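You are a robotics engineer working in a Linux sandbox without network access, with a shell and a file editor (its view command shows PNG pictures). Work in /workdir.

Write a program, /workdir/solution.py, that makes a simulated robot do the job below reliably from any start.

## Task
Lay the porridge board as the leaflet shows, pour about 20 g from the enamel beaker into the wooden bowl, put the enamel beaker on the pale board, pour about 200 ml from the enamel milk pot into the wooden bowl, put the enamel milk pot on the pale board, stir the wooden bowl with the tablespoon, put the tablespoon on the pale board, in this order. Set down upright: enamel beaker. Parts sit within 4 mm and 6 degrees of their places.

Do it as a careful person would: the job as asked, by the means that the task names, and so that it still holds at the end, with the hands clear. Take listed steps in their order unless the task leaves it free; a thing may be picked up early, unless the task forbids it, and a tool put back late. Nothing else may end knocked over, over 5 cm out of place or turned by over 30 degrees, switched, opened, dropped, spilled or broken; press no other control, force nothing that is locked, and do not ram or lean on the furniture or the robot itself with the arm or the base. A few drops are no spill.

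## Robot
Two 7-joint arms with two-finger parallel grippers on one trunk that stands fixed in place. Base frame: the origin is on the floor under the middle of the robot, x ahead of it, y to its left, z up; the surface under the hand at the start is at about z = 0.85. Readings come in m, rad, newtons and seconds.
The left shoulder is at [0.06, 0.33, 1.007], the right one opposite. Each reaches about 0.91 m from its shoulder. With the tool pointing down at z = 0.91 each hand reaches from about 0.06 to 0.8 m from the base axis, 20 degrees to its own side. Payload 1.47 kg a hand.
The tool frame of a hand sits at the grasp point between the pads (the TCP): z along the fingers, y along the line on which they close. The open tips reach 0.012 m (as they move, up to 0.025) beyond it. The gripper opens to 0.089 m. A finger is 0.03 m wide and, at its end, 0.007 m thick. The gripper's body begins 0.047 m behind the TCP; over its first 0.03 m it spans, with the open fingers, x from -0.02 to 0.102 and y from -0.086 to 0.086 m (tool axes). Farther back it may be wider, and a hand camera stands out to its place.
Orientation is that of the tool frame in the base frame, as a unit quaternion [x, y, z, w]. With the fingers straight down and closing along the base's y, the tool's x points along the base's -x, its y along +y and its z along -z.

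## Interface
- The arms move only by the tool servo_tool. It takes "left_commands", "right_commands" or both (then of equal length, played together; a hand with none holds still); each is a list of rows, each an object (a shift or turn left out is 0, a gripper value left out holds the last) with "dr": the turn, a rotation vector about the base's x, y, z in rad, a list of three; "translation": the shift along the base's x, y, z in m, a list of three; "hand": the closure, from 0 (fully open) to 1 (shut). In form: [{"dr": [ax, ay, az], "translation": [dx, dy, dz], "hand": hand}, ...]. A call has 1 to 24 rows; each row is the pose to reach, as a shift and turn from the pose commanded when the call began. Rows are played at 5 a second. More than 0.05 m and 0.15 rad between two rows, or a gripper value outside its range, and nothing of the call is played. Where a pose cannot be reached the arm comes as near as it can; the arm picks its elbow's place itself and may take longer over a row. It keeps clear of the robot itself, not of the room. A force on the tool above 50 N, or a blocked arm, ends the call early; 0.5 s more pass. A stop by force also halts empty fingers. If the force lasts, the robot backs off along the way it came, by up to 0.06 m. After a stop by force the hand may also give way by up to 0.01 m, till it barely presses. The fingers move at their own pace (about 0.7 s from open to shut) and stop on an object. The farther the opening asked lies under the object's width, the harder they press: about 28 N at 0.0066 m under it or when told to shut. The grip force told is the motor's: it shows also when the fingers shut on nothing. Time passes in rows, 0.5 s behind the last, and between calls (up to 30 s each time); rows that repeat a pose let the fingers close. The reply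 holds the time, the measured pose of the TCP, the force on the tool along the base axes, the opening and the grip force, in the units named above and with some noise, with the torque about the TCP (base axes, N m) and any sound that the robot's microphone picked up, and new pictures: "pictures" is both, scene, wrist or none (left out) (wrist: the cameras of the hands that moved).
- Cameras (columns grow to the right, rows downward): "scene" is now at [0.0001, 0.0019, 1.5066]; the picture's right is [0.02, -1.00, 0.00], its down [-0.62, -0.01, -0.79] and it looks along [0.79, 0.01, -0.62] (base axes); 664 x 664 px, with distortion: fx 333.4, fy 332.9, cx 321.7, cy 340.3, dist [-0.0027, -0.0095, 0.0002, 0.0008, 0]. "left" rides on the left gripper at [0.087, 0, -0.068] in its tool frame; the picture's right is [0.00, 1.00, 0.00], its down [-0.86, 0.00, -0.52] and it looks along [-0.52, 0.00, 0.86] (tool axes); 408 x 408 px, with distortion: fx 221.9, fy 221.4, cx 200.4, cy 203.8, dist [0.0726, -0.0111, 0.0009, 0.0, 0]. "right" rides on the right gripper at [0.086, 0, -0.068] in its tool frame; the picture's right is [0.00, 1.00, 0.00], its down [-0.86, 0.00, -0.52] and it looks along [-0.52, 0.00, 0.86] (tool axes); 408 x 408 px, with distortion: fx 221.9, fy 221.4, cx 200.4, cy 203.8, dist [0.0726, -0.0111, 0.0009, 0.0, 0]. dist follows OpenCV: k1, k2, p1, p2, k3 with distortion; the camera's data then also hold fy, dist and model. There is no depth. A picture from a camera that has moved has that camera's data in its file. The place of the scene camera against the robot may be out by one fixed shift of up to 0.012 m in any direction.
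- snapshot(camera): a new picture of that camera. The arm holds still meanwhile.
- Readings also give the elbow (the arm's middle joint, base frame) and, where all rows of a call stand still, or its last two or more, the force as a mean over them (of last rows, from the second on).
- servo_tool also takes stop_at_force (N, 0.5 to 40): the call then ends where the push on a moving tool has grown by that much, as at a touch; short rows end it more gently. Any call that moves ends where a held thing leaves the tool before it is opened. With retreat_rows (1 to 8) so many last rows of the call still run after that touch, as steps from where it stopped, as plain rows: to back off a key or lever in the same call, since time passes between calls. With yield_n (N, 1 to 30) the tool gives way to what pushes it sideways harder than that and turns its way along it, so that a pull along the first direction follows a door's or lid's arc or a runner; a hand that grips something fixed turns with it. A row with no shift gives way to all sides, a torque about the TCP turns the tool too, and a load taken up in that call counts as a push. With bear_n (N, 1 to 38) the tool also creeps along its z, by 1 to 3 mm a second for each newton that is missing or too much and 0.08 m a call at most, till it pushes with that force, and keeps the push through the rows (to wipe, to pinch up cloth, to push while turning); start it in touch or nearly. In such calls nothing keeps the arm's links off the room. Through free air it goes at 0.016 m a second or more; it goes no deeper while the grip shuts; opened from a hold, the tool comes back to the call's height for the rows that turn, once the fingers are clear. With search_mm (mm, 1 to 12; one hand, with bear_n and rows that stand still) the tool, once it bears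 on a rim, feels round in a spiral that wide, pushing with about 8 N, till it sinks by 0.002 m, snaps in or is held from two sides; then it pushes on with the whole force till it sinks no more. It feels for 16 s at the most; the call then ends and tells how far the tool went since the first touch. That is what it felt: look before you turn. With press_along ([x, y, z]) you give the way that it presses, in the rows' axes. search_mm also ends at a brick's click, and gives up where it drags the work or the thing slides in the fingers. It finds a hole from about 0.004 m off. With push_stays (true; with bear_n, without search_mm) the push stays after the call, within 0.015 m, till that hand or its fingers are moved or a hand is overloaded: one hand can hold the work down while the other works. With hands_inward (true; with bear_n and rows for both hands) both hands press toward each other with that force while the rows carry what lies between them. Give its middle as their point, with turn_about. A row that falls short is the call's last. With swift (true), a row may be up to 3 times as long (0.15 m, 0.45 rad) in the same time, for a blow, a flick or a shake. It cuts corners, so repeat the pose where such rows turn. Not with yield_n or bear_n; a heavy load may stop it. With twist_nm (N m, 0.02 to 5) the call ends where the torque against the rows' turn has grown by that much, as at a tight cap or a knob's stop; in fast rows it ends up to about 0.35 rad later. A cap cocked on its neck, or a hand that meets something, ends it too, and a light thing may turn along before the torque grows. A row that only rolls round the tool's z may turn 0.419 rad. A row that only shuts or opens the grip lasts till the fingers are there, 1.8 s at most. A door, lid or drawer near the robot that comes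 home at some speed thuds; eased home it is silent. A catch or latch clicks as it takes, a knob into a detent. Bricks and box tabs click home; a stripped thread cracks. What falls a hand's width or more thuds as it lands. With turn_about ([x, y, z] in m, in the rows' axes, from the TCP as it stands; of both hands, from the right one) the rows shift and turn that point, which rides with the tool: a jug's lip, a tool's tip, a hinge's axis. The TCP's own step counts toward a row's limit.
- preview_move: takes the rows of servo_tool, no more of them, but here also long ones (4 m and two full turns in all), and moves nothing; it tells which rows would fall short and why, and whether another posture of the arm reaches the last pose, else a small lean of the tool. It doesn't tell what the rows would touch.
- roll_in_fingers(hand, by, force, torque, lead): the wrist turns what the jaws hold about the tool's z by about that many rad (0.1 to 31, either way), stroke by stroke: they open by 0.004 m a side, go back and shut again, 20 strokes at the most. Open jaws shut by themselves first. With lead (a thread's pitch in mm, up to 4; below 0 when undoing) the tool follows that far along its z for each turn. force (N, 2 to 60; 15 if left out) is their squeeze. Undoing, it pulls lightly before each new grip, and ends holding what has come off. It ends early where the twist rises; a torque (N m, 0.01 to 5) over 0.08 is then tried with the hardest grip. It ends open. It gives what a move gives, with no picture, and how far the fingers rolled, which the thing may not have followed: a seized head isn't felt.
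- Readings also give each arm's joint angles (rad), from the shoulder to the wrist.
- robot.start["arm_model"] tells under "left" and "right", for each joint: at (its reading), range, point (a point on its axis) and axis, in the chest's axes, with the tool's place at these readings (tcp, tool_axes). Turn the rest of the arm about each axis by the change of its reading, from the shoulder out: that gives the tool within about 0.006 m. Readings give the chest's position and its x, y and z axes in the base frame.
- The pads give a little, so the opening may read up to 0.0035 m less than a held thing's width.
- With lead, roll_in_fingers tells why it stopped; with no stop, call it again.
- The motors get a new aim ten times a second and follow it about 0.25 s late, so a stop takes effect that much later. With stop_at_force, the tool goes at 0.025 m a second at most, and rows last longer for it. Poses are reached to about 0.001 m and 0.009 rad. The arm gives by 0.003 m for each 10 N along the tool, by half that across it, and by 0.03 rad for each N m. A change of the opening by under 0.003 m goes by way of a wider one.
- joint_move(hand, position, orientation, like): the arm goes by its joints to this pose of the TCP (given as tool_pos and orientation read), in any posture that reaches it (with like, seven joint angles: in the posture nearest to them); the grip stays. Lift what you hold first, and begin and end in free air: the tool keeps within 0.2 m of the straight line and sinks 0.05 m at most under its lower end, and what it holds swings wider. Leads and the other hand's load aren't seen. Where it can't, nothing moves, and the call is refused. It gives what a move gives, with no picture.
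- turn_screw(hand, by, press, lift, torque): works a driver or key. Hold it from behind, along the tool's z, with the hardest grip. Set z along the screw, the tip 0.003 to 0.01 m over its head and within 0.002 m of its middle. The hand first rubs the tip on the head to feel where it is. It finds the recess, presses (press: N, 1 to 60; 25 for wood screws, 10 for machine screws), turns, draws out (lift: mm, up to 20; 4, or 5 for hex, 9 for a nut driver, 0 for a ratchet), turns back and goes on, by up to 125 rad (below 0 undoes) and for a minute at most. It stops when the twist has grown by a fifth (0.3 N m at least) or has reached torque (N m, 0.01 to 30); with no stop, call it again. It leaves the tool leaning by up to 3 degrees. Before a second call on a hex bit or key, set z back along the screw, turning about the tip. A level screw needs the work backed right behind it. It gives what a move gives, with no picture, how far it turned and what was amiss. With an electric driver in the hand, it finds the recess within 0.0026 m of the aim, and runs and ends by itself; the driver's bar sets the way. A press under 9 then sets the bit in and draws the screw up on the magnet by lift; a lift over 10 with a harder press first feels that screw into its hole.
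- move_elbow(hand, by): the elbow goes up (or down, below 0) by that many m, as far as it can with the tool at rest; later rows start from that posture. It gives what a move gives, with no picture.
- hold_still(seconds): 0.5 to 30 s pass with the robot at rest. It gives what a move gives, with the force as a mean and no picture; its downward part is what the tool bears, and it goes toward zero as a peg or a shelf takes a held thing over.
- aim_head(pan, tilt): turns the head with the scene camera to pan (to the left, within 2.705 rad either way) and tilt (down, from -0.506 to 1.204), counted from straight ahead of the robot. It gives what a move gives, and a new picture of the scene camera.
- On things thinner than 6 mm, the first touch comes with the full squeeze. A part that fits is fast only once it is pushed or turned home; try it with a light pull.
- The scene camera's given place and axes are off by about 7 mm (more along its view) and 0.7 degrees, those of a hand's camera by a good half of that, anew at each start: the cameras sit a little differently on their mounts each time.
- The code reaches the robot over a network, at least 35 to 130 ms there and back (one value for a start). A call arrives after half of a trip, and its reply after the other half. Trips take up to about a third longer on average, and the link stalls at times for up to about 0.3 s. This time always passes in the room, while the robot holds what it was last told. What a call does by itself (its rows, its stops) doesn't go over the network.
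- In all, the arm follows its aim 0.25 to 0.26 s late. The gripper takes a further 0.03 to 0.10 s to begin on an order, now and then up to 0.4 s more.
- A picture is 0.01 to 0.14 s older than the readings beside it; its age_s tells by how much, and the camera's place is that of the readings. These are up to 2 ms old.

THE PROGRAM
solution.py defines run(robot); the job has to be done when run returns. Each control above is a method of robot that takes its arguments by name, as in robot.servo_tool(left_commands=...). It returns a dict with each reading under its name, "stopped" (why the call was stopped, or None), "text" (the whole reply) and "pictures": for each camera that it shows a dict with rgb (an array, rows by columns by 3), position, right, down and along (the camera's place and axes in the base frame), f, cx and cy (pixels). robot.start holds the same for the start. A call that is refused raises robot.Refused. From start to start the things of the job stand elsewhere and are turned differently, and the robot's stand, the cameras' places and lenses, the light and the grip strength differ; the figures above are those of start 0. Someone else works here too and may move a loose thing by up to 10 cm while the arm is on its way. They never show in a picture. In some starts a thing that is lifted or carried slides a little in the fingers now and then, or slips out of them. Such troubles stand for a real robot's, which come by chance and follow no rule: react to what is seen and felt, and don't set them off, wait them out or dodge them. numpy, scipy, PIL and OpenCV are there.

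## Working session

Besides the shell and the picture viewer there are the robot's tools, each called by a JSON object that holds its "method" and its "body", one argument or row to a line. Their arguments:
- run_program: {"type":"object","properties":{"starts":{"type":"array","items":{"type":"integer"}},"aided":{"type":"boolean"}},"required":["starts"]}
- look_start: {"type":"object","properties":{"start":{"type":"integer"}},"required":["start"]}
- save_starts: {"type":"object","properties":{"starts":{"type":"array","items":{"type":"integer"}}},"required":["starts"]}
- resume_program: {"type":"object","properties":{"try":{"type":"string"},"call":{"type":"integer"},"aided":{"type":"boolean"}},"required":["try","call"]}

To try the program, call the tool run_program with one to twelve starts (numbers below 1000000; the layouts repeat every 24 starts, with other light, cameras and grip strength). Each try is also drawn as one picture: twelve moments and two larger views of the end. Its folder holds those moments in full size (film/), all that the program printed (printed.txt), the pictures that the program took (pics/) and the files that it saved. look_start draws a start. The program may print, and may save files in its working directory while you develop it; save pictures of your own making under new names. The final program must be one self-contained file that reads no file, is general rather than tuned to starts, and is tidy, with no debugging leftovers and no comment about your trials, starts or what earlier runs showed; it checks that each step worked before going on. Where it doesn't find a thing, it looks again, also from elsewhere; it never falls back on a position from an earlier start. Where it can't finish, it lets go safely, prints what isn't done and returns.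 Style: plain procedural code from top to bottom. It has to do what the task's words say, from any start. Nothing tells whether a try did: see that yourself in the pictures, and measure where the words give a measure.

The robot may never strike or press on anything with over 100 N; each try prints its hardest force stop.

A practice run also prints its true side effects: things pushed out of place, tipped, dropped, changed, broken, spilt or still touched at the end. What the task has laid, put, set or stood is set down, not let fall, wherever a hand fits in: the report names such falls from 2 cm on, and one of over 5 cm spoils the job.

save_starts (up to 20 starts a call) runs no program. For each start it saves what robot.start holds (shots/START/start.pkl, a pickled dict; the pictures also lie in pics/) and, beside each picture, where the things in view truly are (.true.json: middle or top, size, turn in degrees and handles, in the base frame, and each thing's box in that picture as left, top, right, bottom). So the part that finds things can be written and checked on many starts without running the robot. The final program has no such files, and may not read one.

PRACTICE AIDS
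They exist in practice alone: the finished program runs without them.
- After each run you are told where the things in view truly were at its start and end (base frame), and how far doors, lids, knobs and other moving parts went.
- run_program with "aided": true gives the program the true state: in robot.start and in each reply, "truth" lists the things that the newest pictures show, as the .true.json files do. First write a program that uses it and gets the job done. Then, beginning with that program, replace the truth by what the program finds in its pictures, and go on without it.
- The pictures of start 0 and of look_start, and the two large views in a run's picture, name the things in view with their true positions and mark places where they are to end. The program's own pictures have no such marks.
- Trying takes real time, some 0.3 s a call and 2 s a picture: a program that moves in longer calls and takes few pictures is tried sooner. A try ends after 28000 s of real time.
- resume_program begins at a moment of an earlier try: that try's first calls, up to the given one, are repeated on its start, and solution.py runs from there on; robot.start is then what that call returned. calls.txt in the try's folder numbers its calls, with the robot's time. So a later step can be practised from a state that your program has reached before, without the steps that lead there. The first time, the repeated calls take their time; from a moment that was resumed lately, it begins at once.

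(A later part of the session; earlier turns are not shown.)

```bash
cd /workdir; cat dev/p4_see.py
```

```text
# ---------------------------------------------------------------- how things look

# Range of log(red / green), log(green / blue) and log brightness of each colour, counted from the table's.
COLOURS = {
    "brown": ((0.23, 0.12, -1.4), (0.36, 0.28, -0.45)),
    "pale": ((0.055, 0.13, -0.7), (0.13, 0.22, 0.5)),
    "orange": ((0.33, 0.3, -2.5), (0.95, 0.95, -0.2)),
    "red": ((0.6, -0.35, -2.0), (2.5, 0.05, 0.1)),
    "ochre": ((0.24, 0.42, -0.85), (0.36, 0.62, 0.3)),
    "filling": ((0.2, -0.25, -2.2), (1.8, 0.45, -0.45)),
    "cream": ((0.03, 0.05, -1.0), (0.2, 0.15, 1.0)),
    "white": ((-0.02, -0.02, -0.45), (0.05, 0.07, 1.0)),
    "black": ((-0.2, -0.2, -4.0), (0.25, 0.15, -1.0)),
}
SOFT = np.array([0.04, 0.04, 0.2])
LAYERS = [*COLOURS, "light", "least light", "warmth", "least warmth", "busy"]
DIRECTIONS = 6
CAMERA_DOUBT = (0.008, 0.008, 0.012, 0.015, 0.015, 0.015)
# Borders that run round a thing: radius, height, whether on its top (else on its wall), and whether it gets
# lighter (1) or darker (-1) outward or upward there, or either (0).
JAR_SEAMS = ((0.0225, 0.052, True, 0), (0.0226, 0.0432, False, 1), (0.024, 0.0325, False, -1), (0.024, 0.013, False, 1))
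SEAMS = {
    BEAKER: ((0.0283, 0.0845, True, 1), (0.0255, 0.084, True, -1)),
    POT: ((0.055, 0.0985, True, 1),),
    RASPBERRY: JAR_SEAMS,
    HAZELNUT: JAR_SEAMS,
}
# The spoon's handle from its end to its neck, as (x, half width, height).
HANDLE = ((-0.099, 0.002, 0.004), (-0.094, 0.008, 0.004), (-0.082, 0.01, 0.004), (-0.05, 0.0068, 0.009),
          (-0.02, 0.004, 0.015), (0.01, 0.003, 0.0185), (0.028, 0.003, 0.015))


def slab_ring(name, z):
    length, width, _, radius = SLAB[name]
    points = ring(radius, z, 32) @ turn(0, 0, np.pi / 32)[:3, :3]
    return points + np.sign(points) * (length / 2 - radius, width / 2 - radius, 0)


def shapes_of(name):
    """Convex shapes whose silhouettes show as edges; the main one first."""
    if name == BOARD:
        discs = [ring(0.017, 0.0005, 24) + RECESS[jar] for jar in JARS]
        return [np.r_[slab_ring(name, 0), slab_ring(name, SLAB[name][2])], *discs]
    if name == PALE:
        return [slab_ring(name, SLAB[name][2])]
    if name == SPOON:
        handle = [(x, side * y, z) for x, y, z in HANDLE for side in (-1, 1)]
        return [ring(1, 1, 24) * (0.034, 0.02, 0.014) + (0.065, 0, 0), np.array(handle)]
    return [np.concatenate([ring(*level) for level in WALL[name]])]


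def patch(colour, weight, tops=(), sides=()):
    """Points of one colour and their normals: level points, and rings (radius, height) on a wall."""
    walls = [ring(radius, z, 16) for radius, z in sides]
    normals = [np.tile(UP * np.sign(top[0, 2] - 1e-4), (len(top), 1)) for top in tops] + [ring(1, 0, 16)] * len(walls)
    return colour, weight, np.concatenate([*tops, *walls]), np.concatenate(normals)


def patches_of(name):
    """The thing's coloured patches; the one that sets it off from its surroundings first."""
    if name in SLAB:
        length, width, height, _ = SLAB[name]
        border = np.array([(x * (length / 2 - 0.01), y * (width / 2 - 0.01), height) for x in np.linspace(-1, 1, 9)
                           for y in np.linspace(-1, 1, 5) if max(abs(x), abs(y)) == 1])
        if name == PALE:
            return [patch("pale", 1.5, [border, border * (0.5, 0.4, 1)])]
        discs = [patch(colour, 0.5, [ring(0.009, 0, 6) + RECESS[jar]]) for jar, colour in zip(JARS, ("red", "ochre"))]
        return [patch("brown", 1.5, [border]), *discs]
    if name == BOWL:
        return [patch("orange", 2, [ring(0.071, 0.061, 20)], [(0.07, 0.04), (-0.068, 0.046)])]
    if name == POT:
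        return [patch("black", 1.5, [ring(0.05, 0.094, 20)]), patch("red", 0.5, sides=[(0.051, 0.03), (0.051, 0.07)])]
    if name == BEAKER:
        return [patch("white", 0.5, sides=[(0.024, 0.03), (0.026, 0.065)])]
    if name in JARS:
        return [patch("red" if name == RASPBERRY else "ochre", 1.5, [ring(0.017, 0.052, 10), ring(0.008, 0.052, 3)],
                      [(0.0225, 0.047)]),
                patch("cream", 1, sides=[(0.024, 0.0175), (0.024, 0.028)]),
                patch("filling", 0.5, [ring(0.014, 0, 6)], [(0.024, 0.007)])]
    return []


def streaks_of(name):
    """Lines with less light or warmth than what lies on both sides: their points, and the steps to the sides."""
    if name == BEAKER:
        return [("warmth", 2, ring(0.0265, 0.0845, 20), ring(0.005, 0, 20))]
    if name == SPOON:
        x, half, z = np.transpose(HANDLE)
        along = np.linspace(-0.09, 0.02, 12)
        spine, across = np.c_[along, 0 * along, np.interp(along, x, z)], np.outer(np.interp(along, x, half) + 0.01, (0, 1, 0))
        hollow = ring(1, 1, 10) * (0.024, 0.012, 0.012) + (0.065, 0, 0)
        return [("light", 0.7, spine, across), ("light", 0.7, hollow, np.tile((0, 0.04, 0), (10, 1)))]
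    return []


SHAPES = {name: shapes_of(name) for name in NAMES}
PATCHES = {name: patches_of(name) for name in NAMES}
STREAKS = {name: streaks_of(name) for name in NAMES}


# ---------------------------------------------------------------- pictures


def take_picture(camera):
    raw = state["robot"].snapshot(camera=camera)["pictures"][camera]
    return develop(raw, camera)


def develop(raw, camera):
    """The picture undistorted, with its camera's data, where the arms were, and how well each pixel matches
    each colour and each direction of edge."""
    matrix = np.array([[raw["f"], 0, raw["cx"]], [0, raw.get("fy", raw["f"]), raw["cy"]], [0, 0, 1]])
    size = raw["rgb"].shape[1::-1]
    lookup = cv2.initUndistortRectifyMap(matrix, np.array(raw.get("dist", np.zeros(5))), None, matrix, size, cv2.CV_32FC1)
    rgb = cv2.GaussianBlur(cv2.remap(raw["rgb"].astype(np.float32), *lookup, cv2.INTER_CUBIC), (0, 0), 0.7)
    inside = cv2.erode(cv2.remap(np.ones(size[::-1], np.uint8), *lookup, cv2.INTER_NEAREST), np.ones((7, 7)),
                       borderValue=0)
    pose = shift(raw["position"])
    pose[:3, :3] = Rotation.from_matrix(np.c_[raw["right"], raw["down"], raw["along"]]).as_matrix()

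    logs = np.log(np.maximum(rgb, 0) + 8)
    tones = cv2.transform(logs, np.array([[1, -1, 0], [0, 1, -1], [1 / 3, 1 / 3, 1 / 3]]))
    samples = tones[::4, ::4].reshape(-1, 3)
    samples = samples[samples[:, 2] >= min(np.log(60), np.median(samples[:, 2]))]
    grey = np.zeros(3)
    for spread in (0.12, 0.08, 0.05, 0.05):
        weights = np.exp(-0.5 * ((samples[:, :2] - grey[:2]) ** 2).sum(1) / spread ** 2) + 1e-9
        grey = weights @ samples / weights.sum()
    tones = ((tones - grey) / SOFT).astype(np.float32)
    layers = []
    for low, high in COLOURS.values():
        excess = tones - np.clip(tones, np.float32(low / SOFT), np.float32(high / SOFT))
        layers.append(np.exp(-0.5 * cv2.transform(excess * excess, np.ones((1, 3)))))
    across, down = cv2.Sobel(logs, -1, 1, 0, scale=1 / 8), cv2.Sobel(logs, -1, 0, 1, scale=1 / 8)
    xx, xy, yy = (cv2.transform(a * b, np.ones((1, 3)) / 3) for a, b in ((across, across), (across, down), (down, down)))
    for layer in ((logs[..., 0] - 2) / 3.6, (logs[..., 0] - logs[..., 2] + 0.4) / 0.9):
        layers += [layer, cv2.erode(layer, np.ones((3, 3)))]
    layers.append(np.sqrt(xx + yy) / 0.05 - 0.3)
    for angle in np.arange(DIRECTIONS) * np.pi / DIRECTIONS:
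        c, s = float(np.cos(2 * angle)), float(np.sin(2 * angle))
        strength = np.sqrt(np.maximum((xx - yy) * c + 2 * xy * s - 0.3 * (xx + yy), 0))
        layers.append(cv2.GaussianBlur(cv2.dilate(np.minimum(strength / 0.05, 1), np.ones((2, 2))), (0, 0), 0.8))
    return {"camera": camera, "pose": pose, "matrix": matrix, "rgb": rgb, "inside": inside,
            "grain": np.dstack([xx - yy, 2 * xy]) / (xx + yy + 0.001)[..., None],
            "layers": np.array([np.uint8(255 * np.clip(layer, 0, 1)) for layer in layers]),
            "arms": [part for hand in HANDS for part in arm_parts(hand, hand != camera)]}


def nudge(change):
    return shift(change[:3]) @ turn(change[3:])


def eye(picture, error=None):
    """Pose of the picture's camera, with its mounting error put right."""
    return picture["pose"] @ nudge(state["errors"][picture["camera"]] if error is None else error)


def lens(picture, error=None):
    return picture["matrix"] @ np.linalg.inv(eye(picture, error))[:3]


def pixels(view, points):
    seen = points @ view[:, :3].T + view[:, 3]
    return seen[..., :2] / np.maximum(seen[..., 2:], 0.01)


def outline(view, shape, gap, most=400):
    """Points on a convex shape's silhouette, evenly spaced in the picture, and their outward normals there."""
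    flat = pixels(view, shape)
    first = cv2.convexHull(flat.astype(np.float32), returnPoints=False).ravel()
    second = np.append(first[1:], first[0])
    sides = flat[second] - flat[first]
    lengths = np.hypot(*sides.T) + 1e-9
    ends = np.cumsum(lengths)
    way = np.linspace(0, ends[-1], int(np.clip(ends[-1] / gap, 4, most)), endpoint=False)
    side = np.searchsorted(ends, way, "right")
    rest = ((ends[side] - way) / lengths[side])[:, None]
    return shape[first[side]] * rest + shape[second[side]] * (1 - rest), (sides / lengths[:, None])[side, ::-1] * (1, -1)


def seams(view, name, count):
    """For each seam, its points that face the camera, their normals in the picture, and its change of light."""
    place, found = np.linalg.solve(view[:, :3], -view[:, 3]), []
    for radius, z, on_top, change in SEAMS.get(name, ()):
        points, outward = ring(radius, z, count), ring(1, 0, count)
        facing, across = (UP, outward) if on_top else (outward, UP)
        shown = ((place - points) * facing).sum(1) > 0.2 * np.linalg.norm(place - points, axis=1)
        spots = pixels(view, points)
        normals = (pixels(view, points + 1e-4 * np.cross(UP, outward)) - spots)[:, ::-1] * (1, -1)
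        normals *= np.sign(((pixels(view, points + 1e-4 * across) - spots) * normals).sum(1, keepdims=True))
        if shown.sum() >= 3:
            found.append((points[shown], (normals / (np.linalg.norm(normals, axis=1, keepdims=True) + 1e-9))[shown], change))
    return found


def contours(view, name):
    """Points on a thing's silhouettes and seams, their normals in the picture, and their changes of light."""
    traces = [(*outline(view, shape, 4, 400 if name in SLAB else 80), 0) for shape in SHAPES[name]] + seams(view, name, 48)
    points, normals = (np.concatenate([trace[k] for trace in traces]) for k in (0, 1))
    return points, normals, np.concatenate([np.full(len(trace[0]), trace[2]) for trace in traces])


def grain_at(picture, spots):
    """Direction of the edges at n x m spots, as vectors of twice the angle whose length tells their strength."""
    spots = np.float32(spots)
    return cv2.remap(picture["grain"], spots[..., 0], spots[..., 1], cv2.INTER_LINEAR)


def paint_out(mask, view, points):
    if (points @ view[2, :3] + view[2, 3]).max() > 0.03:
        hull = cv2.convexHull(np.int32(np.clip(pixels(view, points), -4000, 4000)))
        cv2.fillConvexPoly(mask, hull, 0)
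        cv2.polylines(mask, [hull], True, 0, 5)


def open_view(picture, name, pose=None):
    """Mask of the pixels in which neither an arm nor another thing hides the named thing at this pose."""
    mask, view, place = picture["inside"].copy(), lens(picture), eye(picture)[:3, 3]
    for part in picture["arms"]:
        paint_out(mask, view, part)
    for each, its_pose in things.items():
        if each != name and each not in SLAB:
            shapes = [moved(its_pose, shape) for shape in SHAPES[each]]
            nearer = pose is None or name in SLAB or (
                np.linalg.norm(shapes[0].mean(0) - place) < np.linalg.norm(middle(name, pose) - place))
            for shape in shapes if nearer else ():
                paint_out(mask, view, shape)
        elif name == SPOON and each in SLAB:
            edge = moved(its_pose, slab_ring(each, 0.004))
            for side in zip(edge, np.roll(edge, 1, 0)):
                paint_out(mask, view, np.r_[side, np.add(side, 0.012 * UP)])
    return mask


def arm_parts(hand, whole):
    """Convex parts of an arm as it stands: those that its own camera sees, or all of them."""
    def section(x, near, far, z):
        return [(front * x, y, z) for front in (-1, 1) for y in (near, far)]

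    tip, half = tip_reach(read(hand, "width")), read(hand, "width") / 2
    pad = section(0.015, half, half + 0.007, tip) + section(0.016, half, half + 0.015, tip - 0.04)
    link = section(0.018, half, half + 0.033, tip - 0.04) + section(0.019, 0.005, 0.07, -0.075)
    parts = [np.array(part) * (1, side, 1) for part in (pad, link) for side in (-1, 1)]
    parts.append(section(0.046, -0.07, 0.07, -0.083) + section(0.04, -0.07, 0.07, -0.095))
    if not whole:
        return [moved(tool(hand), part) for part in parts]
    parts.append(np.r_[ring(0.06, -0.08, 8), ring(0.065, -0.3, 8)])
    parts.append(np.r_[ring(0.03, -0.045, 6), ring(0.03, -0.11, 6)] + (0.08, 0, 0))
    joints = chain(hand, read(hand, "joint angles")[None])[1][0]
    ball = np.r_[ring(0.055, -0.055, 6), ring(0.08, 0, 6), ring(0.055, 0.055, 6)]
    return [moved(tool(hand), part) for part in parts] + [np.r_[ball + joints[k], ball + joints[k + 2]] for k in (1, 3)]


def middle(name, pose):
    return pose[:3, 3] + pose[:3, 2] * (WALL[name][-1][1] / 2 if name in WALL else 0.008)


def gather(image, spots):
    """Flat indices of an image's pixels; pixels beyond it go to its border."""
    spots = np.clip(np.rint(spots).astype(int), 0, np.array(image.shape[:-3:-1]) - 1)
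    return spots[..., 1] * image.shape[-1] + spots[..., 0]


def likeness(name, pose, picture, mask, slides=np.zeros((1, 3))):
    """How much the picture looks like the thing at pose, slid by each of slides, and the share of it in view."""
    view, centre = lens(picture), middle(name, pose)
    place = (eye(picture)[:3, 3] - pose[:3, 3]) @ pose[:3, :3]
    offsets = (pixels(view, centre + slides) - pixels(view, centre))[:, None]
    view = view @ pose

    def sample(layer, spots):
        index = gather(mask, spots + offsets)
        layer = LAYERS.index(layer) if isinstance(layer, str) else layer
        return picture["layers"].ravel()[index + layer * mask.size] / np.float32(255), mask.ravel()[index]

    signs = []
    traces = [(*outline(view, shape, 3, 28), 0) for shape in SHAPES[name]] + seams(view, name, 20)
    margin = max(3.0, (0.008 if name in WALL else 0.014) * picture["matrix"][0, 0] / np.linalg.norm(place))
    for number, (points, normals, change) in enumerate(traces):
        spots = pixels(view, points)
        direction = np.rint(np.arctan2(normals[:, 1], normals[:, 0]) / np.pi * DIRECTIONS).astype(int) % DIRECTIONS
        match, free = sample(len(LAYERS) + direction, spots)
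        if change and name in JARS:
            match = np.clip(25 * change * (sample("light", spots + 1.3 * normals)[0] - sample("light", spots - 1.3 * normals)[0]), 0, 1)
        signs.append((match, free, 1.0 if number == 0 or name == SPOON else 0.3))
        if name == SPOON or (number == 0 and name != BEAKER):
            match, free = sample("busy" if name == SPOON else PATCHES[name][0][0], spots + margin * normals)
            signs.append((1 - match, free, 1.0))
    for colour, weight, points, facing in PATCHES[name]:
        shown = ((place - points) * facing).sum(1) > 0.2 * np.linalg.norm(place - points, axis=1)
        if shown.sum() >= 3:
            signs.append((*sample(colour, pixels(view, points[shown])), weight))
    for layer, weight, points, across in STREAKS[name]:
        spots = pixels(view, points)
        steps = pixels(view, points + across) - spots
        steps *= np.maximum(1, 2.5 / (np.linalg.norm(steps, axis=1, keepdims=True) + 1e-6))
        sides = np.minimum(sample(layer, spots + steps)[0], sample(layer, spots - steps)[0])
        least, free = sample("least " + layer, spots)
        signs.append((np.clip((sides - least) * 40 - 0.35, 0, 1), free, weight))
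    debug_signs(signs)
    weights = sum(weight for _, _, weight in signs)
    total = sum(weight * np.log(0.04 + 0.96 * np.where(free, match, 0.4).mean(1)) for match, free, weight in signs)
    return np.exp(total / weights), sum(weight * free.mean(1) for _, free, weight in signs) / weights


def edges_near(picture, mask, spots, normals, changes, reach):
    """The strongest edge of the right kind across each spot, whether there is one, and whether the spot is in view."""
    steps = np.arange(-int(2 * reach) - 2, int(2 * reach) + 3) / 2
    profile = 0
    for aside in (-1.2, 0, 1.2):
        line = np.float32((spots + aside * normals[:, ::-1] * (-1, 1))[:, None] + normals[:, None] * steps[:, None])
        profile = profile + cv2.remap(picture["rgb"], line[..., 0], line[..., 1], cv2.INTER_CUBIC) / 3
    rise, steps = profile[:, 2:] - profile[:, :-2], steps[1:-1]
    slope = np.linalg.norm(rise, axis=2) * (rise.sum(2) * changes[:, None] >= 0)
    free = mask.ravel()[gather(mask, spots[:, None] + normals[:, None] * steps[1:-1, None])] > 0
    peaks = (slope[:, 1:-1] >= slope[:, :-2]) & (slope[:, 1:-1] >= slope[:, 2:]) & (slope[:, 1:-1] > 4) & free
    best = np.argmax(peaks * slope[:, 1:-1] * np.exp(-0.5 * (steps[1:-1] / reach) ** 2), 1) + 1
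    before, top, after = (slope[np.arange(len(best)), best + k] for k in (-1, 0, 1))
    distance = steps[best] + 0.25 * (before - after) / np.minimum(before - 2 * top + after, -1e-6)
    shown = free[:, free.shape[1] // 2]
    return spots + normals * distance[:, None], shown & peaks.any(1), shown


def fit(poses, pictures, freedom, reaches=(0.004, 0.003, 0.002), cameras=(), pivots=()):
    """Poses (a dict by name) that lay the things' outlines on the pictures' edges; mends the named cameras too.

    freedom gives how far each pose may plausibly change along and about the axes of its pivot (the thing's
    middle unless given), and reaches how far each round looks for edges. Also returns the share of the
    outlines in view that lies on an edge.
    """
    names = list(poses)
    scale = np.concatenate([freedom[name] for name in names] + [CAMERA_DOUBT] * len(cameras))
    values = np.concatenate([np.zeros(6 * len(names))] + [state["errors"][camera] for camera in cameras])
    pivots = {name: shift(middle(name, np.eye(4))) for name in names} | dict(pivots)

    def placed(name, change):
        return poses[name] @ pivots[name] @ nudge(change) @ np.linalg.inv(pivots[name])

    def view_of(picture, name, own):
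        return lens(picture, own[6:] if len(own) > 6 else None) @ placed(name, own[:6])

    sights = []
    for picture in pictures:
        for number, name in enumerate(names):
            blocks = [number] + [len(names) + k for k, camera in enumerate(cameras) if camera == picture["camera"]]
            sights.append((picture, name, open_view(picture, name, poses[name]), (6 * np.c_[blocks] + range(6)).ravel()))
    for reach in reaches:
        gaps, slopes, in_view = [np.zeros(0)], [np.zeros((0, len(values)))], 0
        for picture, name, mask, columns in sights:
            view = view_of(picture, name, values[columns])
            depth = view[2] @ np.append(middle(name, np.eye(4)), 1)
            if depth < 0.03:
                continue
            points, normals, changes = contours(view, name)
            spots, zoom = pixels(view, points), picture["matrix"][0, 0] / depth
            found, good, free = edges_near(picture, mask, spots, normals, changes, np.clip(reach * zoom, 1.5, 10 if cameras else 25))
            in_view += free.sum()
            across = normals[good] / np.hypot(0.9, 0.0006 * zoom)
            slope = np.zeros((good.sum(), len(values)))
            for column, change in zip(columns, np.diag(1e-3 * scale[columns])):
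                changed = pixels(view_of(picture, name, values[columns] + change), points[good])
                slope[:, column] = 1e3 * ((changed - spots[good]) * across).sum(1)
            gaps.append(((spots - found)[good] * across).sum(1))
            slopes.append(slope)
        gaps, slopes, step = np.concatenate(gaps), np.concatenate(slopes), np.zeros(len(values))
        for _ in range(12):
            weighted = slopes.T / (1 + ((gaps + slopes @ step) / max(0.4, 100 * reach)) ** 2)
            step = -np.linalg.solve(weighted @ slopes + np.eye(len(values)), weighted @ gaps + values / scale)
        values = values + step * scale
    state["errors"].update(zip(cameras, values.reshape(-1, 6)[len(names):]))
    agreed = (np.abs(gaps + slopes @ step) < 0.8).sum() / max(in_view, 25)
    return {name: placed(name, change) for name, change in zip(names, values.reshape(-1, 6))}, agreed
```

```bash
cd /workdir; cat dev/p5_find.py dev/p6_look.py
```

```text
# ---------------------------------------------------------------- finding things


def support(name, points):
    """Height of the surface on which the thing would stand at each of the points."""
    heights = np.full(len(points), TABLE)
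    for slab in SLAB:
        if slab in things and name not in SLAB:
            local = moved(np.linalg.inv(things[slab]), points)[:, :2]
            heights[(np.abs(local) < np.array(SLAB[slab][:2]) / 2).all(1)] = TABLE + SLAB[slab][2]
            if slab == BOARD and name in RECESS:
                heights[np.linalg.norm(local - RECESS[name][:2], axis=1) < 0.008] = TABLE + RECESS[name][2]
    return heights


def stances(name):
    """The ways in which a thing may lie on a surface, with its middle over the origin."""
    if name in (BOARD, PALE, SPOON):
        return [turn(0, 0, yaw) for yaw in degrees(range(0, 180 if name == PALE else 360, 10))]
    lying = shift(0, 0, 0.024) @ turn(0, np.pi / 2, 0) @ shift(0, 0, -0.026)
    return [np.eye(4)] + [turn(0, 0, yaw) @ lying for yaw in degrees(range(0, 360, 30)) if name in JARS]


def freedom(name):
    """How far a first guess at a resting thing's pose may be out, along and about its own axes."""
    if name in JARS:
        return 0.01, 0.01, 0.006, 0.15, 0.15, 1e-6
    return 0.02, 0.02, 1e-6, 1e-6, 1e-6, 1e-6 if name in WALL else 0.1


def hunt(name, picture, mask, area):
    """The few poses within an area (two corners) at which the picture looks most like the thing."""
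    step = 0.012 if name in SLAB else 0.006 if name in (BOWL, POT) else 0.004
    (x0, y0), (x1, y1) = area
    grid = np.mgrid[x0:x1:step, y0:y1:step, 0:1].reshape(3, -1).T
    grid[:, 2] = support(name, grid)
    view, distance = lens(picture), np.linalg.norm(grid - eye(picture)[:3, 3], axis=1).min()
    centres = grid + middle(name, np.eye(4))
    spots, size = pixels(view, centres), mask.shape[0]
    hopeful = (centres @ view[2, :3] + view[2, 3] > 0.04) & (np.abs(spots - size / 2) < 0.55 * size).all(1)
    radius = WALL[name][-1][0] + 0.006 if name in WALL else 0.08 if name in SLAB else 0.015
    width = int(min(2 * radius * picture["matrix"][0, 0] / distance, 120)) + 1
    telling = picture["layers"][LAYERS.index("busy" if STREAKS[name] else PATCHES[name][0][0])]
    hopeful &= cv2.dilate(telling * mask, np.ones((width, width))).ravel()[gather(mask, spots)] > 120
    for box in state["surroundings"]:
        hopeful &= gap_to_block(centres, *box) > 0.005
    grid = grid[hopeful]
    tiles = np.floor(grid[:, :2] / np.clip(0.17 * distance, 0.024, 0.12)) @ (1000, 1)
    found = []
    for tile in np.unique(tiles):
        places = grid[tiles == tile]
        centre = places.mean(0)
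        for stance in stances(name):
            scores, shares = likeness(name, shift(centre) @ stance, picture, mask, places - centre)
            best = np.argmax(scores * (shares > 0.35))
            found.append((scores[best] * (shares[best] > 0.35), shift(places[best]) @ stance))
    poses = []
    for _, pose in sorted(found, key=lambda entry: -entry[0])[:60]:
        if all(apart(pose, kept) > 0.025 or np.linalg.norm(turn_between(pose, kept)) > 1 for kept in poses):
            poses.append(pose)
    return poses[:3]


def rating(name, pose, pictures, masks, slides=np.zeros((1, 3))):
    """Likeness over all pictures that show the place, for each slide."""
    total, weight = 0.0, 0.0
    for picture, mask in zip(pictures, masks):
        if (lens(picture) @ np.append(middle(name, pose), 1))[2] > 0.03:
            scores, shares = likeness(name, pose, picture, mask, slides)
            total, weight = total + scores * shares ** 2, weight + shares ** 2
    return (total + 0.3 * 0.02) / (weight + 0.02) * np.ones(len(slides))


def polish(name, pose, pictures, masks, free):
    """The pose near this one that the pictures are most like, and how like it they are."""
    axes = [axis for axis in (3, 4, 5) if free[axis] > 0.05]
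    slides = np.mgrid[-2:3, -2:3, 0:1].reshape(3, -1).T * (0.005 if name in SLAB else 0.003)
    for scale in (1.0, 0.6, 0.3):
        pivot = shift(middle(name, np.eye(4)))
        angles = np.eye(6)[axes] * scale * (0.22 if name in JARS else 0.07)
        tries = [pose] + [pose @ pivot @ nudge(change) @ np.linalg.inv(pivot) for change in np.r_[angles, -angles]]
        scores = np.array([rating(name, each, pictures, masks, slides * scale) for each in tries])
        which, slide = np.unravel_index(np.argmax(scores), scores.shape)
        pose = shift(slides[slide] * scale) @ tries[which]
    return pose, scores.max()


def with_handle(pose, pictures):
    """The pot's pose, turned to where its red handle shows."""
    handle = np.array([(0.07, 0, 0.087), (0.078, 0, 0.085), (0.085, 0, 0.079), (0.09, 0, 0.066), (0.085, 0, 0.05)])
    yaws = degrees(range(0, 360, 3))
    points = moved(np.array([pose @ turn(0, 0, yaw) for yaw in yaws]), handle)
    votes = np.zeros(len(yaws))
    for picture in pictures:
        mask, view = open_view(picture, POT, pose), lens(picture)
        paint_out(mask, view, moved(pose, SHAPES[POT][0]))
        index = gather(mask, pixels(view, points))
        red = picture["layers"][LAYERS.index("red")].ravel()[index] / 255
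        votes += np.where(mask.ravel()[index], red, 0.35).mean(1)
    votes = sum(np.roll(votes, k) * (3 - abs(k)) for k in range(-2, 3))
    return pose @ turn(0, 0, yaws[np.argmax(votes)])


def upright(name, pose):
    """The pose set straight on the surface under it."""
    centre = middle(name, pose)
    return standing(*centre[:2], support(name, centre[None])[0], yaw_of(pose))


def may_lean(name, pose):
    """Whether a jar is on an edge of one of the boards or of a recess."""
    centre = middle(name, pose)
    recesses = moved(things[BOARD], [RECESS[jar] for jar in JARS])
    return (np.ptp(support(name, centre + ring(0.03, 0, 12))) > 0
            or np.linalg.norm((recesses - centre)[:, :2], axis=1).min() < 0.05)


def sharpen(name, pose, pictures, masks):
    """A resting thing's pose fitted to the pictures' edges; a jar may also lie or lean."""
    if name in JARS and tilt_of(pose) > 0.7:
        return fit({name: polish(name, pose, pictures, masks, freedom(name))[0]}, pictures, {name: freedom(name)})[0][name]
    level, free = pose, freedom(BOWL if name in JARS else name)
    for _ in range(2):
        level = polish(name, upright(name, level), pictures, masks, free)[0]
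    poses, agreed = fit({name: level}, pictures, {name: free})
    level = poses[name]
    if name in JARS and may_lean(name, level):
        top = shift(WALL[name][-1][1] * UP)
        starts = [pose] + [shift(0.003 * UP) @ level @ top @ turn(lean) @ np.linalg.inv(top) for lean in ring(0.25, 0, 6)]
        poses, score = max((fit({name: start}, pictures, {name: freedom(name)}) for start in starts), key=lambda each: each[1])
        debug("   lean", round(np.degrees(tilt_of(poses[name])), 1), round(score, 2), round(agreed, 2))
        if tilt_of(poses[name]) > np.radians(7) and score > agreed + 0.1:
            return poses[name]
    return with_handle(level, pictures) if name == POT else level


def find(name, pictures, area=None, guess=None, scouts=None, least=LIKE_ENOUGH):
    """Pose of a thing that the pictures show, at a guessed pose or anywhere in an area; else None.

    The area is searched in the scouts, or else in all of the pictures.
    """
    masks = [open_view(picture, name) for picture in pictures]
    guesses = [] if guess is None else [guess]
    for picture in (scouts or pictures) if area else ():
        mask = open_view(picture, name)
        guesses += [polish(name, pose, [picture], [mask], freedom(name))[0] for pose in hunt(name, picture, mask, area)]
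    guesses.sort(key=lambda pose: -rating(name, pose, pictures, masks)[0])
    best, best_score = None, least
    for pose in guesses[:3]:
        pose = sharpen(name, pose, pictures, masks)
        score = rating(name, pose, pictures, masks)[0]
        debug("   rated", name, round(score, 2), middle(name, pose), round(np.degrees(yaw_of(pose))), round(np.degrees(tilt_of(pose))))
        if score > best_score:
            best, best_score = pose, score
    return best


# ---------------------------------------------------------------- looking round


def bearing(hand, point):
    """Direction from the hand's shoulder to a point."""
    return np.arctan2(point[1] - 0.33 * SIDE[hand], point[0] - 0.06)


def around(point, reach):
    return np.asarray(point[:2]) - reach, np.asarray(point[:2]) + reach


def look(hand, point, distance=0.25, yaw=None, lean=30, name=None):
    """Picture of a point from the hand's camera, as nearly from the asked side as the arm can manage.

    With a name, views in which other things would hide that thing are avoided.
    """
    yaw = bearing(hand, point) if yaw is None else yaw
    ways, costs = [], []
    for aside in (0, 20, -20, 40, -40, 70, -70):
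        for more in (0, 10, -10, 20, -20, 30):
            pose = pointing(yaw + np.radians(aside), np.radians(lean + more))
            sight = pose[:3, :3] @ (-0.36, 0, 0.93)
            pose[:3, 3] = point - pose[:3, :3] @ CAMERA - distance * sight
            hidden = name and gap_to_tall(point - np.outer(np.arange(0.02, distance, 0.01), sight), name).min() < 0.01
            ways.append([pose])
            costs.append(abs(aside) / 30 + abs(more) / 20 + 2 * bool(hidden))
    for _ in range(2):
        best = choose(hand, ways, costs, OPEN, least=0.008)
        if best and move(hand, ways[best[0]], width=OPEN):
            return take_picture(hand)
        rest(hand)
    return None


def sweep(hand):
    """Points from whose views the hand's camera covers its half of the worktop."""
    return [np.array([x, y * SIDE[hand], TABLE]) for x, y in ((0.66, 0.11), (0.66, 0.34), (0.46, 0.34))]


def search(name, hand=None):
    """Find a thing with the hands' cameras, where it was last and then all over; return the picture of it."""
    last = middle(name, things[name]) if name in things else None
    views = [(each, point, 0.33, None) for each in HANDS for point in sweep(each) + [np.array([0.4, 0.1 * SIDE[each], TABLE])]]
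    if last is not None:
        hand = hand or ("left" if last[1] > -0.05 else "right")
        views.sort(key=lambda view: np.linalg.norm(view[1] - last))
        views = [(hand, last, 0.25, None), (hand, last, 0.33, bearing(hand, last) - 0.8 * SIDE[hand])] + views
    for hand, point, distance, yaw in views:
        rest(other(hand))
        picture = look(hand, point, distance, yaw, name=name)
        if picture is None:
            continue
        pose = find(name, [picture], guess=things[name], least=SURE[name]) if name in things else None
        pose = find(name, [picture], around(point, 0.2)) if pose is None else pose
        if pose is not None:
            things[name] = pose
            return picture
    raise Trouble(f"the {name} is nowhere to be seen")


def locate(name, hand=None):
    """Find a thing and measure its pose from three sides; return the pictures."""
    for _ in range(3):
        pictures = [search(name, hand)]
        hand, point = pictures[0]["camera"], middle(name, things[name])
        for aside in (-0.7, 0.6):
            yaw = bearing(hand, point) + aside * SIDE[hand]
            pictures.append(look(hand, point, 0.22 if name in JARS else 0.25, yaw, 62 if name in JARS else 45, name))
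        pictures = [picture for picture in pictures if picture]
        pose = find(name, pictures, guess=things[name])
        if pose is not None:
            things[name] = pose
            if not missing(name, pictures[-1], 0.55):
                break
    debug("located", name, versus(name))
    return pictures


def find_boards():
    """Find both boards with the head's camera, turning the head if need be."""
    for pan, tilt in ((0.0, 0.8), (0.3, 0.6), (-0.3, 0.6), (0.0, 1.0)):
        call("aim_head", pan=pan, tilt=tilt)
        overview = take_picture("scene")
        poses = {name: find(name, [overview], WORKTOP) for name in SLAB}
        if all(pose is not None for pose in poses.values()):
            things.update(poses)
            return overview
    raise Trouble("the two boards are not to be seen")


def survey():
    """Learn how the cameras sit on their mounts, from many views of the boards, and where everything is."""
    for _ in range(3):
        for hand in HANDS:
            rest(hand)
        things.clear()
        state["surroundings"] = []
        overview = find_boards()
        note_surroundings()
        pictures = []
        for hand in HANDS:
            for yaw, lean, distance in ((-1.8, 40, 0.27), (-0.9, 25, 0.3), (0.0, 45, 0.33)):
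                pictures.append(look(hand, things[BOARD][:3, 3], distance, yaw * SIDE[hand], lean))
            pictures += [look(hand, point, 0.3) for point in sweep(hand)]
            rest(hand)
        pictures = [picture for picture in pictures if picture]
        if calibrate([overview] + pictures):
            break
    else:
        raise Trouble("the cameras do not agree on where the boards are")
    note_surroundings()
    for name in NAMES[2:]:
        pose = find(name, [overview] + pictures, WORKTOP, scouts=[overview], least=SURE[name])
        pose = find(name, pictures, WORKTOP) if pose is None else pose
        if pose is not None:
            things[name] = pose
    calibrate([overview] + pictures, (0.004, 0.003, 0.002))
    for name in NAMES:
        if name not in things:
            search(name)


def calibrate(pictures, reaches=(0.028, 0.02, 0.012, 0.006, 0.003, 0.003)):
    """Fit the cameras' mounts together with the boards; tell whether all pictures agree with the result."""
    boards = {name: things[name] for name in SLAB}
    things.update(fit(boards, pictures, {name: freedom(name) for name in SLAB}, reaches, (*HANDS, "scene"))[0])
    debug("calibrated", {k: np.round(v, 4) for k, v in state["errors"].items()})
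    return not any(missing(BOARD, picture, 0.75) for picture in pictures)


def missing(name, picture, least=0.45):
    """Whether the picture has a free view of the thing's place and does not show the thing there."""
    if (lens(picture) @ np.append(middle(name, things[name]), 1))[2] < 0.03:
        return False
    score, share = likeness(name, things[name], picture, open_view(picture, name, things[name]))
    debug("   there?", name, picture["camera"], "%.2f %.2f" % (score[0], share[0])) if score[0] < least + 0.15 and share[0] > 0.5 else None
    return share[0] > (0.4 if name in SLAB else 0.6) and score[0] < least * (0.5 + 0.5 * share[0])


def keep_track():
    """Check in the head's picture that everything is where it was; follow what has been moved, and name it."""
    overview, before = take_picture("scene"), dict(things)
    for name in NAMES:
        if name != state["held"] and missing(name, overview, LIKE_STILL[name]):
            pose = find(name, [overview], around(middle(name, things[name]), 0.13), least=SURE[name])
            debug("moved:", name, None if pose is None else middle(name, pose), versus(name))
            if pose is not None and apart(pose, things[name]) > 0.006:
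                things[name] = pose
            if state["held"] is None:
                rest(locate(name)[0]["camera"])
    return [name for name in NAMES if apart(before[name], things[name]) > 0.006]
```

```bash
cd /workdir; cat dev/p7_handle.py
```

```text
# ---------------------------------------------------------------- taking and setting down

# Opening on the way in and out, and the narrowest and widest opening of a proper hold.
FINGERS = {
    BOWL: (0.035, 0.003, 0.012), POT: (0.035, 0.003, 0.014), BEAKER: (0.085, 0.046, 0.058),
    RASPBERRY: (0.066, 0.041, 0.053), HAZELNUT: (0.066, 0.041, 0.053), SPOON: (0.04, 0.005, 0.019),
}
# How far the full pot sags in the fingers.
SAG = np.radians(5.5)
# Heights at which a thing's lowest point clears the boards, the bowl and the pot.
LEVELS = (0.888, 0.938, 0.975)


def grasps(name):
    """Tool poses in the thing's frame at which it can be held, each with a cost."""
    found = []
    if name == SPOON:
        for yaw, lean, cost in ((0, 30, 0), (0, 15, 0.3), (0, 42, 0.3), (0, 0, 0.8), (180, 0, 1), (180, 20, 1.5)):
            lean = np.radians(lean)
            tip = shift(-0.045, 0, 0.002 + 0.015 * np.sin(lean)) @ pointing(np.radians(yaw), lean)
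            found.append((tip @ shift(0, 0, -tip_reach(0.013)), cost))
        return found
    for yaw in degrees(range(0, 360, 15)):
        if name in JARS:
            leans = (52, 64, 76) if tilt_of(things[name]) > 0.7 else (0, 20, 38, 52)
            found += [(shift(0, 0, 0.036) @ pointing(yaw, np.radians(lean)) @ shift(0, 0, -0.008), abs(lean - 20) / 60)
                      for lean in leans]
        if name == BEAKER:
            found += [(shift(0, 0, 0.062) @ pointing(yaw, np.radians(lean)) @ shift(0, 0, -0.006), abs(lean - 68) / 25)
                      for lean in (56, 66, 74)]
        for side in (np.pi / 2, -np.pi / 2):
            if name == BOWL:
                rim = turn(0, 0, yaw) @ shift(0.0715, 0, 0.049) @ turn(0, np.radians(17.5), 0)
                found += [(rim @ pointing(side, lean) @ shift(0, 0, -0.01), 2 * lean) for lean in degrees(0, 20)]
            if name == POT and abs(np.cos(yaw)) < 0.75:
                rim = turn(0, 0, yaw) @ shift(0.0515, 0, 0.084)
                found += [(rim @ pointing(side, lean) @ shift(0, 0, -0.008), 1.5 * lean + abs(np.cos(yaw)) / 2)
                          for lean in degrees(0, 20)]
    return found


def away(poses):
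    """The two tool poses by which the open fingers leave each of the poses, or come to it in reverse."""
    near = poses @ shift(0, 0, -0.035)
    slope = np.hypot(poses[..., 0, 2], poses[..., 1, 2])
    near[..., 2, 3] += 0.05 * np.maximum(slope - 0.5, 0)
    return np.stack([near, shift(0, 0, 0.03) @ near @ shift(0, 0, -0.01)], -3)


def raised(name, poses, level):
    """The thing's poses lifted, if need be, until its lowest point is at the level."""
    poses = np.array(poses)
    poses[..., 2, 3] += np.maximum(level - moved(poses, skin(name))[..., 2].min(-1), 0)
    return poses


def carrying(name, start, goals, levels):
    """Ways (as poses of the thing) from a start up to a level, across, and down to each goal; and their costs."""
    poses, costs = goals
    ways = [np.stack([np.broadcast_to(raised(name, start, level), poses.shape), raised(name, poses, level), poses], 1)
            for level in levels]
    swing = np.linalg.norm(turn_between(start, poses), axis=1)
    return np.concatenate(ways), np.concatenate([costs + 0.25 * swing + 4 * (level - levels[0]) for level in levels])


def turned(places, costs, step=30):
    """Goals that are each of the places turned all round, with the places' costs."""
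    yaws = np.array([turn(0, 0, yaw) for yaw in degrees(range(0, 360, step))])
    return (np.array(places)[:, None] @ yaws).reshape(-1, 4, 4), np.repeat(costs, len(yaws))


def plan_grasp(hand, name, routes):
    """The best grasp after which the arm can follow one of routes(grip): its tool pose and cost, or None."""
    width, heads = FINGERS[name][0], []
    for grasp, cost in grasps(name):
        pose = things[name] @ grasp
        head = np.r_[away(pose)[::-1], [pose, shift(0.02 * UP) @ pose]]
        room = clearance(head[None], width, name, None, np.zeros(4, bool)).min()
        if room > 0.003 and stretch(hand, head).max() < 0.64:
            heads.append((head, np.linalg.inv(grasp), cost + 30 * max(0.02 - room, 0)))
    ways, costs, grips = [], [], []
    for head, grip, cost in heads:
        poses, route_costs = routes(grip)
        ways.append(np.concatenate([np.broadcast_to(head, (len(poses), 4, 4, 4)), poses @ np.linalg.inv(grip)], 1))
        costs.append(cost + route_costs + 0.15 * np.linalg.norm(turn_between(pointing(bearing(hand, head[0, :3, 3])), head[0])))
        grips.append(np.broadcast_to(grip, (len(poses), 4, 4)))
    if not ways:
        return None
    ways, costs, grips = map(np.concatenate, (ways, costs, grips))
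    best = choose(hand, ways, costs, width, name, grips, range(3, ways.shape[1]))
    return best and (ways[best[0], 2], best[1])


def holding():
    return state["held"] is not None and FINGERS[state["held"]][1] < read(state["hand"], "width") < FINGERS[state["held"]][2]


def note_looks():
    """Remember the edges in a band round the outline of the thing that has just been gripped."""
    hand, name = state["hand"], state["held"]
    picture, pose = take_picture(hand), tool(hand) @ state["grip"]
    view, mask = lens(picture) @ pose, open_view(picture, name, pose)
    points, normals, _ = contours(view, name)
    seen = points @ view[:, :3].T + view[:, 3]
    seen = (seen + np.pad(normals, ((0, 0), (0, 1))) * seen[:, 2:] * np.linspace(-6, 6, 7)[:, None, None]).reshape(-1, 3)
    points = np.linalg.solve(view[:, :3], (seen - view[:, 3]).T).T
    points = points[mask.ravel()[gather(mask, pixels(view, points))] > 0]
    state["looks"] = points, grain_at(picture, pixels(view, points[None]))[0]


def held_fit(picture):
    """How the held thing sits in the fingers: as it did, unless the picture clearly shows that it has slid."""
    pose, (points, grain) = tool(state["hand"]), state["looks"]
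    pads = shift(0, 0, 0.02 if state["held"] == SPOON else 0.008)
    angles, drops = np.mgrid[-24:25:1.5, 0:0.0201:0.00125].reshape(2, -1)
    grips = np.array([shift(drop * pose[2, :3] * (-1, 0, -1)) @ pads @ turn(0, np.radians(angle), 0) @ np.linalg.inv(pads)
                      for angle, drop in zip(angles, drops)]) @ state["grip"]
    now = grain_at(picture, pixels(lens(picture) @ pose, moved(grips, points)))
    scores = (now * grain).sum((1, 2)) / np.sqrt((now * now).sum((1, 2)) * (grain * grain).sum() + 1e-9)
    scores -= 0.002 * np.abs(angles) + 2 * drops
    best, still = np.argmax(scores), scores[(np.abs(angles) < 2) & (drops < 0.002)].max()
    debug("hold", state["held"], "best %.1f %.4f %.2f still %.2f" % (angles[best], drops[best], scores[best], still))
    return grips[best] if scores[best] > max(still + 0.07, 0.4) else state["grip"]


def check_hold():
    """Look at the held thing and note how it sits in the fingers; return the picture."""
    hand, name = state["hand"], state["held"]
    if not holding():
        raise Slipped(f"the {name} is not in the fingers")
    picture = take_picture(hand)
    state["grip"] = held_fit(picture)
    things[name] = tool(hand) @ state["grip"]
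    debug("   width %.4f" % read(hand, "width"), versus(name))
    return picture


def carry(poses, step=0.03, swing=0.12):
    """Lead the held thing through the poses."""
    hand, name = state["hand"], state["held"]
    arrived = move(hand, np.asarray(poses) @ np.linalg.inv(state["grip"]), step, swing)
    things[name] = tool(hand) @ state["grip"]
    if not arrived:
        raise Slipped(f"the {name} could not be carried all the way")


def release():
    """Open the fingers and take the hand clear."""
    hand, name = state["hand"], state["held"]
    things[name] = tool(hand) @ state["grip"]
    set_fingers(hand, FINGERS[name][0])
    state["held"] = None
    way = away(tool(hand))
    move(hand, [*way, shift(0.03 * UP) @ way[1]], 0.02)


def still_there(name, picture):
    """Whether a picture from close by shows the thing just where it is thought to be."""
    masks = [open_view(picture, name)]
    here = rating(name, things[name], [picture], masks)[0]
    best = polish(name, things[name], [picture], masks, freedom(BOWL))[1]
    debug("   still there?", name, "%.2f %.2f" % (here, best), versus(name))
    return here > 0.5 and best < here + 0.08


def grasp(hand, name, pose, certain):
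    """Close the fingers at the pose and lift, unless a last look casts doubt on the thing's place.

    Tell whether the thing is now held.
    """
    place = things[name]
    near, far = away(pose)
    if not move(hand, [far], width=FINGERS[name][0]) or not (certain or still_there(name, take_picture(hand))):
        return False
    move(hand, [near], 0.02)
    move(hand, [near])
    state.update(hand=hand, held=name, grip=np.linalg.inv(pose) @ place)
    if move(hand, [pose], 0.006, stop_at_force=5):
        set_fingers(hand, 0)
    if not holding():
        release()
        things[name] = place
        return False
    debug("grasped", name, read(hand, "width"), (tool(hand) - pose)[:3, 3], versus(name))
    note_looks()
    carry([shift(0.015 * UP) @ place], 0.01)
    if name == POT:
        state["grip"] = turn(np.sign(state["grip"][1, 3]) * SAG, 0, 0) @ state["grip"]
    check_hold()
    return True


def fetch(hand, name, routes):
    """Measure a thing's place and grasp it so that one of routes(grip) can follow; tell whether it is held."""
    doubted = None
    for _ in range(3):
        seen_by = locate(name, hand)[0]["camera"]
        plan = seen_by == hand and plan_grasp(hand, name, routes)
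        if not plan:
            rest(seen_by)
            plan = plan_grasp(hand, name, routes)
        if not plan:
            return False
        if grasp(hand, name, plan[0], doubted is not None and apart(doubted, things[name]) < 0.003):
            return True
        doubted = things[name]
    return False


def take(name, routes, hands=HANDS):
    """Take a thing so that one of routes(grip) can follow; if need be, first stand it up or bring it nearer."""
    for _ in range(8):
        for hand in HANDS:
            rest(hand)
        keep_track()
        ways, goals = routes, None
        plans = {hand: plan_grasp(hand, name, routes) for hand in hands if tilt_of(things[name]) < 0.7}
        if not any(plans.values()):
            goals = handy_goals(name, routes, hands)
            ways = lambda grip: carrying(name, things[name], goals, LEVELS[2:])
            plans = {hand: plan_grasp(hand, name, ways) for hand in HANDS}
        if not any(plans.values()):
            locate(name)
        elif fetch(min(HANDS, key=lambda hand: plans[hand][1] if plans.get(hand) else np.inf), name, ways):
            if goals is None and tilt_of(things[name]) < 0.7:
                return
            if not (goals and set_down(lambda: goals)):
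                set_aside()
    raise Trouble(f"the {name} could not be taken")


def free_goals(name):
    """Free places on the table in front, where both hands reach well."""
    places, costs = [], []
    for x in (0.3, 0.36, 0.42):
        for y in np.arange(-0.25, 0.4, 0.07):
            points = np.r_[ring(0.1 if name in (SPOON, BOWL, POT) else 0.05, 0, 16), [(0, 0, 0)]] + (x, y, TABLE + 0.01)
            if gap_to_tall(points, name).min() > 0.02 and gap_to_flat(points).min() > 0.009:
                places.append(shift(x, y, TABLE))
                costs.append(8 * np.hypot(x - 0.38, y - 0.15))
    poses, costs = turned(np.reshape(places, (-1, 4, 4))[np.argsort(costs)[:6]], np.sort(costs)[:6])
    if name == SPOON:
        costs = costs + 2 * (1 - poses[:, :2, 0] @ (0.8, -0.6))
    return poses, costs


def handy_goals(name, routes, hands):
    """Free places in front from which, turned as it would be there, one of the hands could use the thing."""
    poses, costs = free_goals(name)
    place, good = things[name], []
    for index in np.argsort(costs)[:30 if name in (POT, SPOON) else 0]:
        things[name] = poses[index]
        if len(good) < 8 and any(plan_grasp(hand, name, routes) for hand in hands):
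            good.append(index)
    things[name] = place
    return (poses[good], costs[good]) if good else (poses, costs)


def set_aside():
    """Set the held thing down on a free place in front."""
    name = state["held"]
    if not set_down(lambda: free_goals(name)):
        raise Trouble(f"there is no room to set the {name} down")


def set_down(goals):
    """Carry the held thing to one of goals(), set it down there and let go; tell whether one was in reach."""
    hand, name = state["hand"], state["held"]
    keep_track()
    for _ in range(4):
        poses, costs = carrying(name, things[name], goals(), LEVELS)
        ways = poses @ np.linalg.inv(state["grip"])
        ways = np.concatenate([ways, away(ways[:, -1])], 1)
        best = choose(hand, ways, costs, FINGERS[name][0], name, state["grip"], range(3), travel=[1], least=0.002)
        if not best:
            return False
        *way, goal = poses[best[0]]
        grip = state["grip"]
        carry(way)
        picture = check_hold()
        if keep_track() or state["grip"] is not grip:
            continue
        if goal[2, 3] > TABLE and name in RECESS:
            carry([shift(0.02 * UP) @ goal])
            board = things[BOARD]
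            things[BOARD] = fit({BOARD: board}, [picture, check_hold()], {BOARD: (0.001, 0.001, 1e-6, 1e-6, 1e-6, 0.005)})[0][BOARD]
            goal = things[BOARD] @ np.linalg.inv(board) @ goal
        lower(goal)
        release()
        return True
    return False


def lower(goal):
    """Bring the held thing down on the goal until it bears on something."""
    hand, name = state["hand"], state["held"]
    above = shift((0.014 if name in JARS else 0.012) * UP) @ goal
    carry([above], 0.012, 0.06)
    carry([above], 0.012, 0.06)
    move(hand, [shift(-0.035 * UP) @ tool(hand)], 0.0025, stop_at_force=4)
    height = (tool(hand) @ state["grip"])[2, 3] - goal[2, 3]
    debug("lowered", name, "%.4f" % height, (tool(hand) @ state["grip"] - goal)[:2, 3], state["reading"]["stopped"] is not None)
    if name in JARS and height > 0.005 and goal[2, 3] > TABLE:
        call("servo_tool", **{f"{hand}_commands": [{}] * 5}, bear_n=8, search_mm=4, press_along=(-UP).tolist())
        debug("felt", state["reading"]["text"][:400], (tool(hand) @ state["grip"] - goal)[:3, 3])
```

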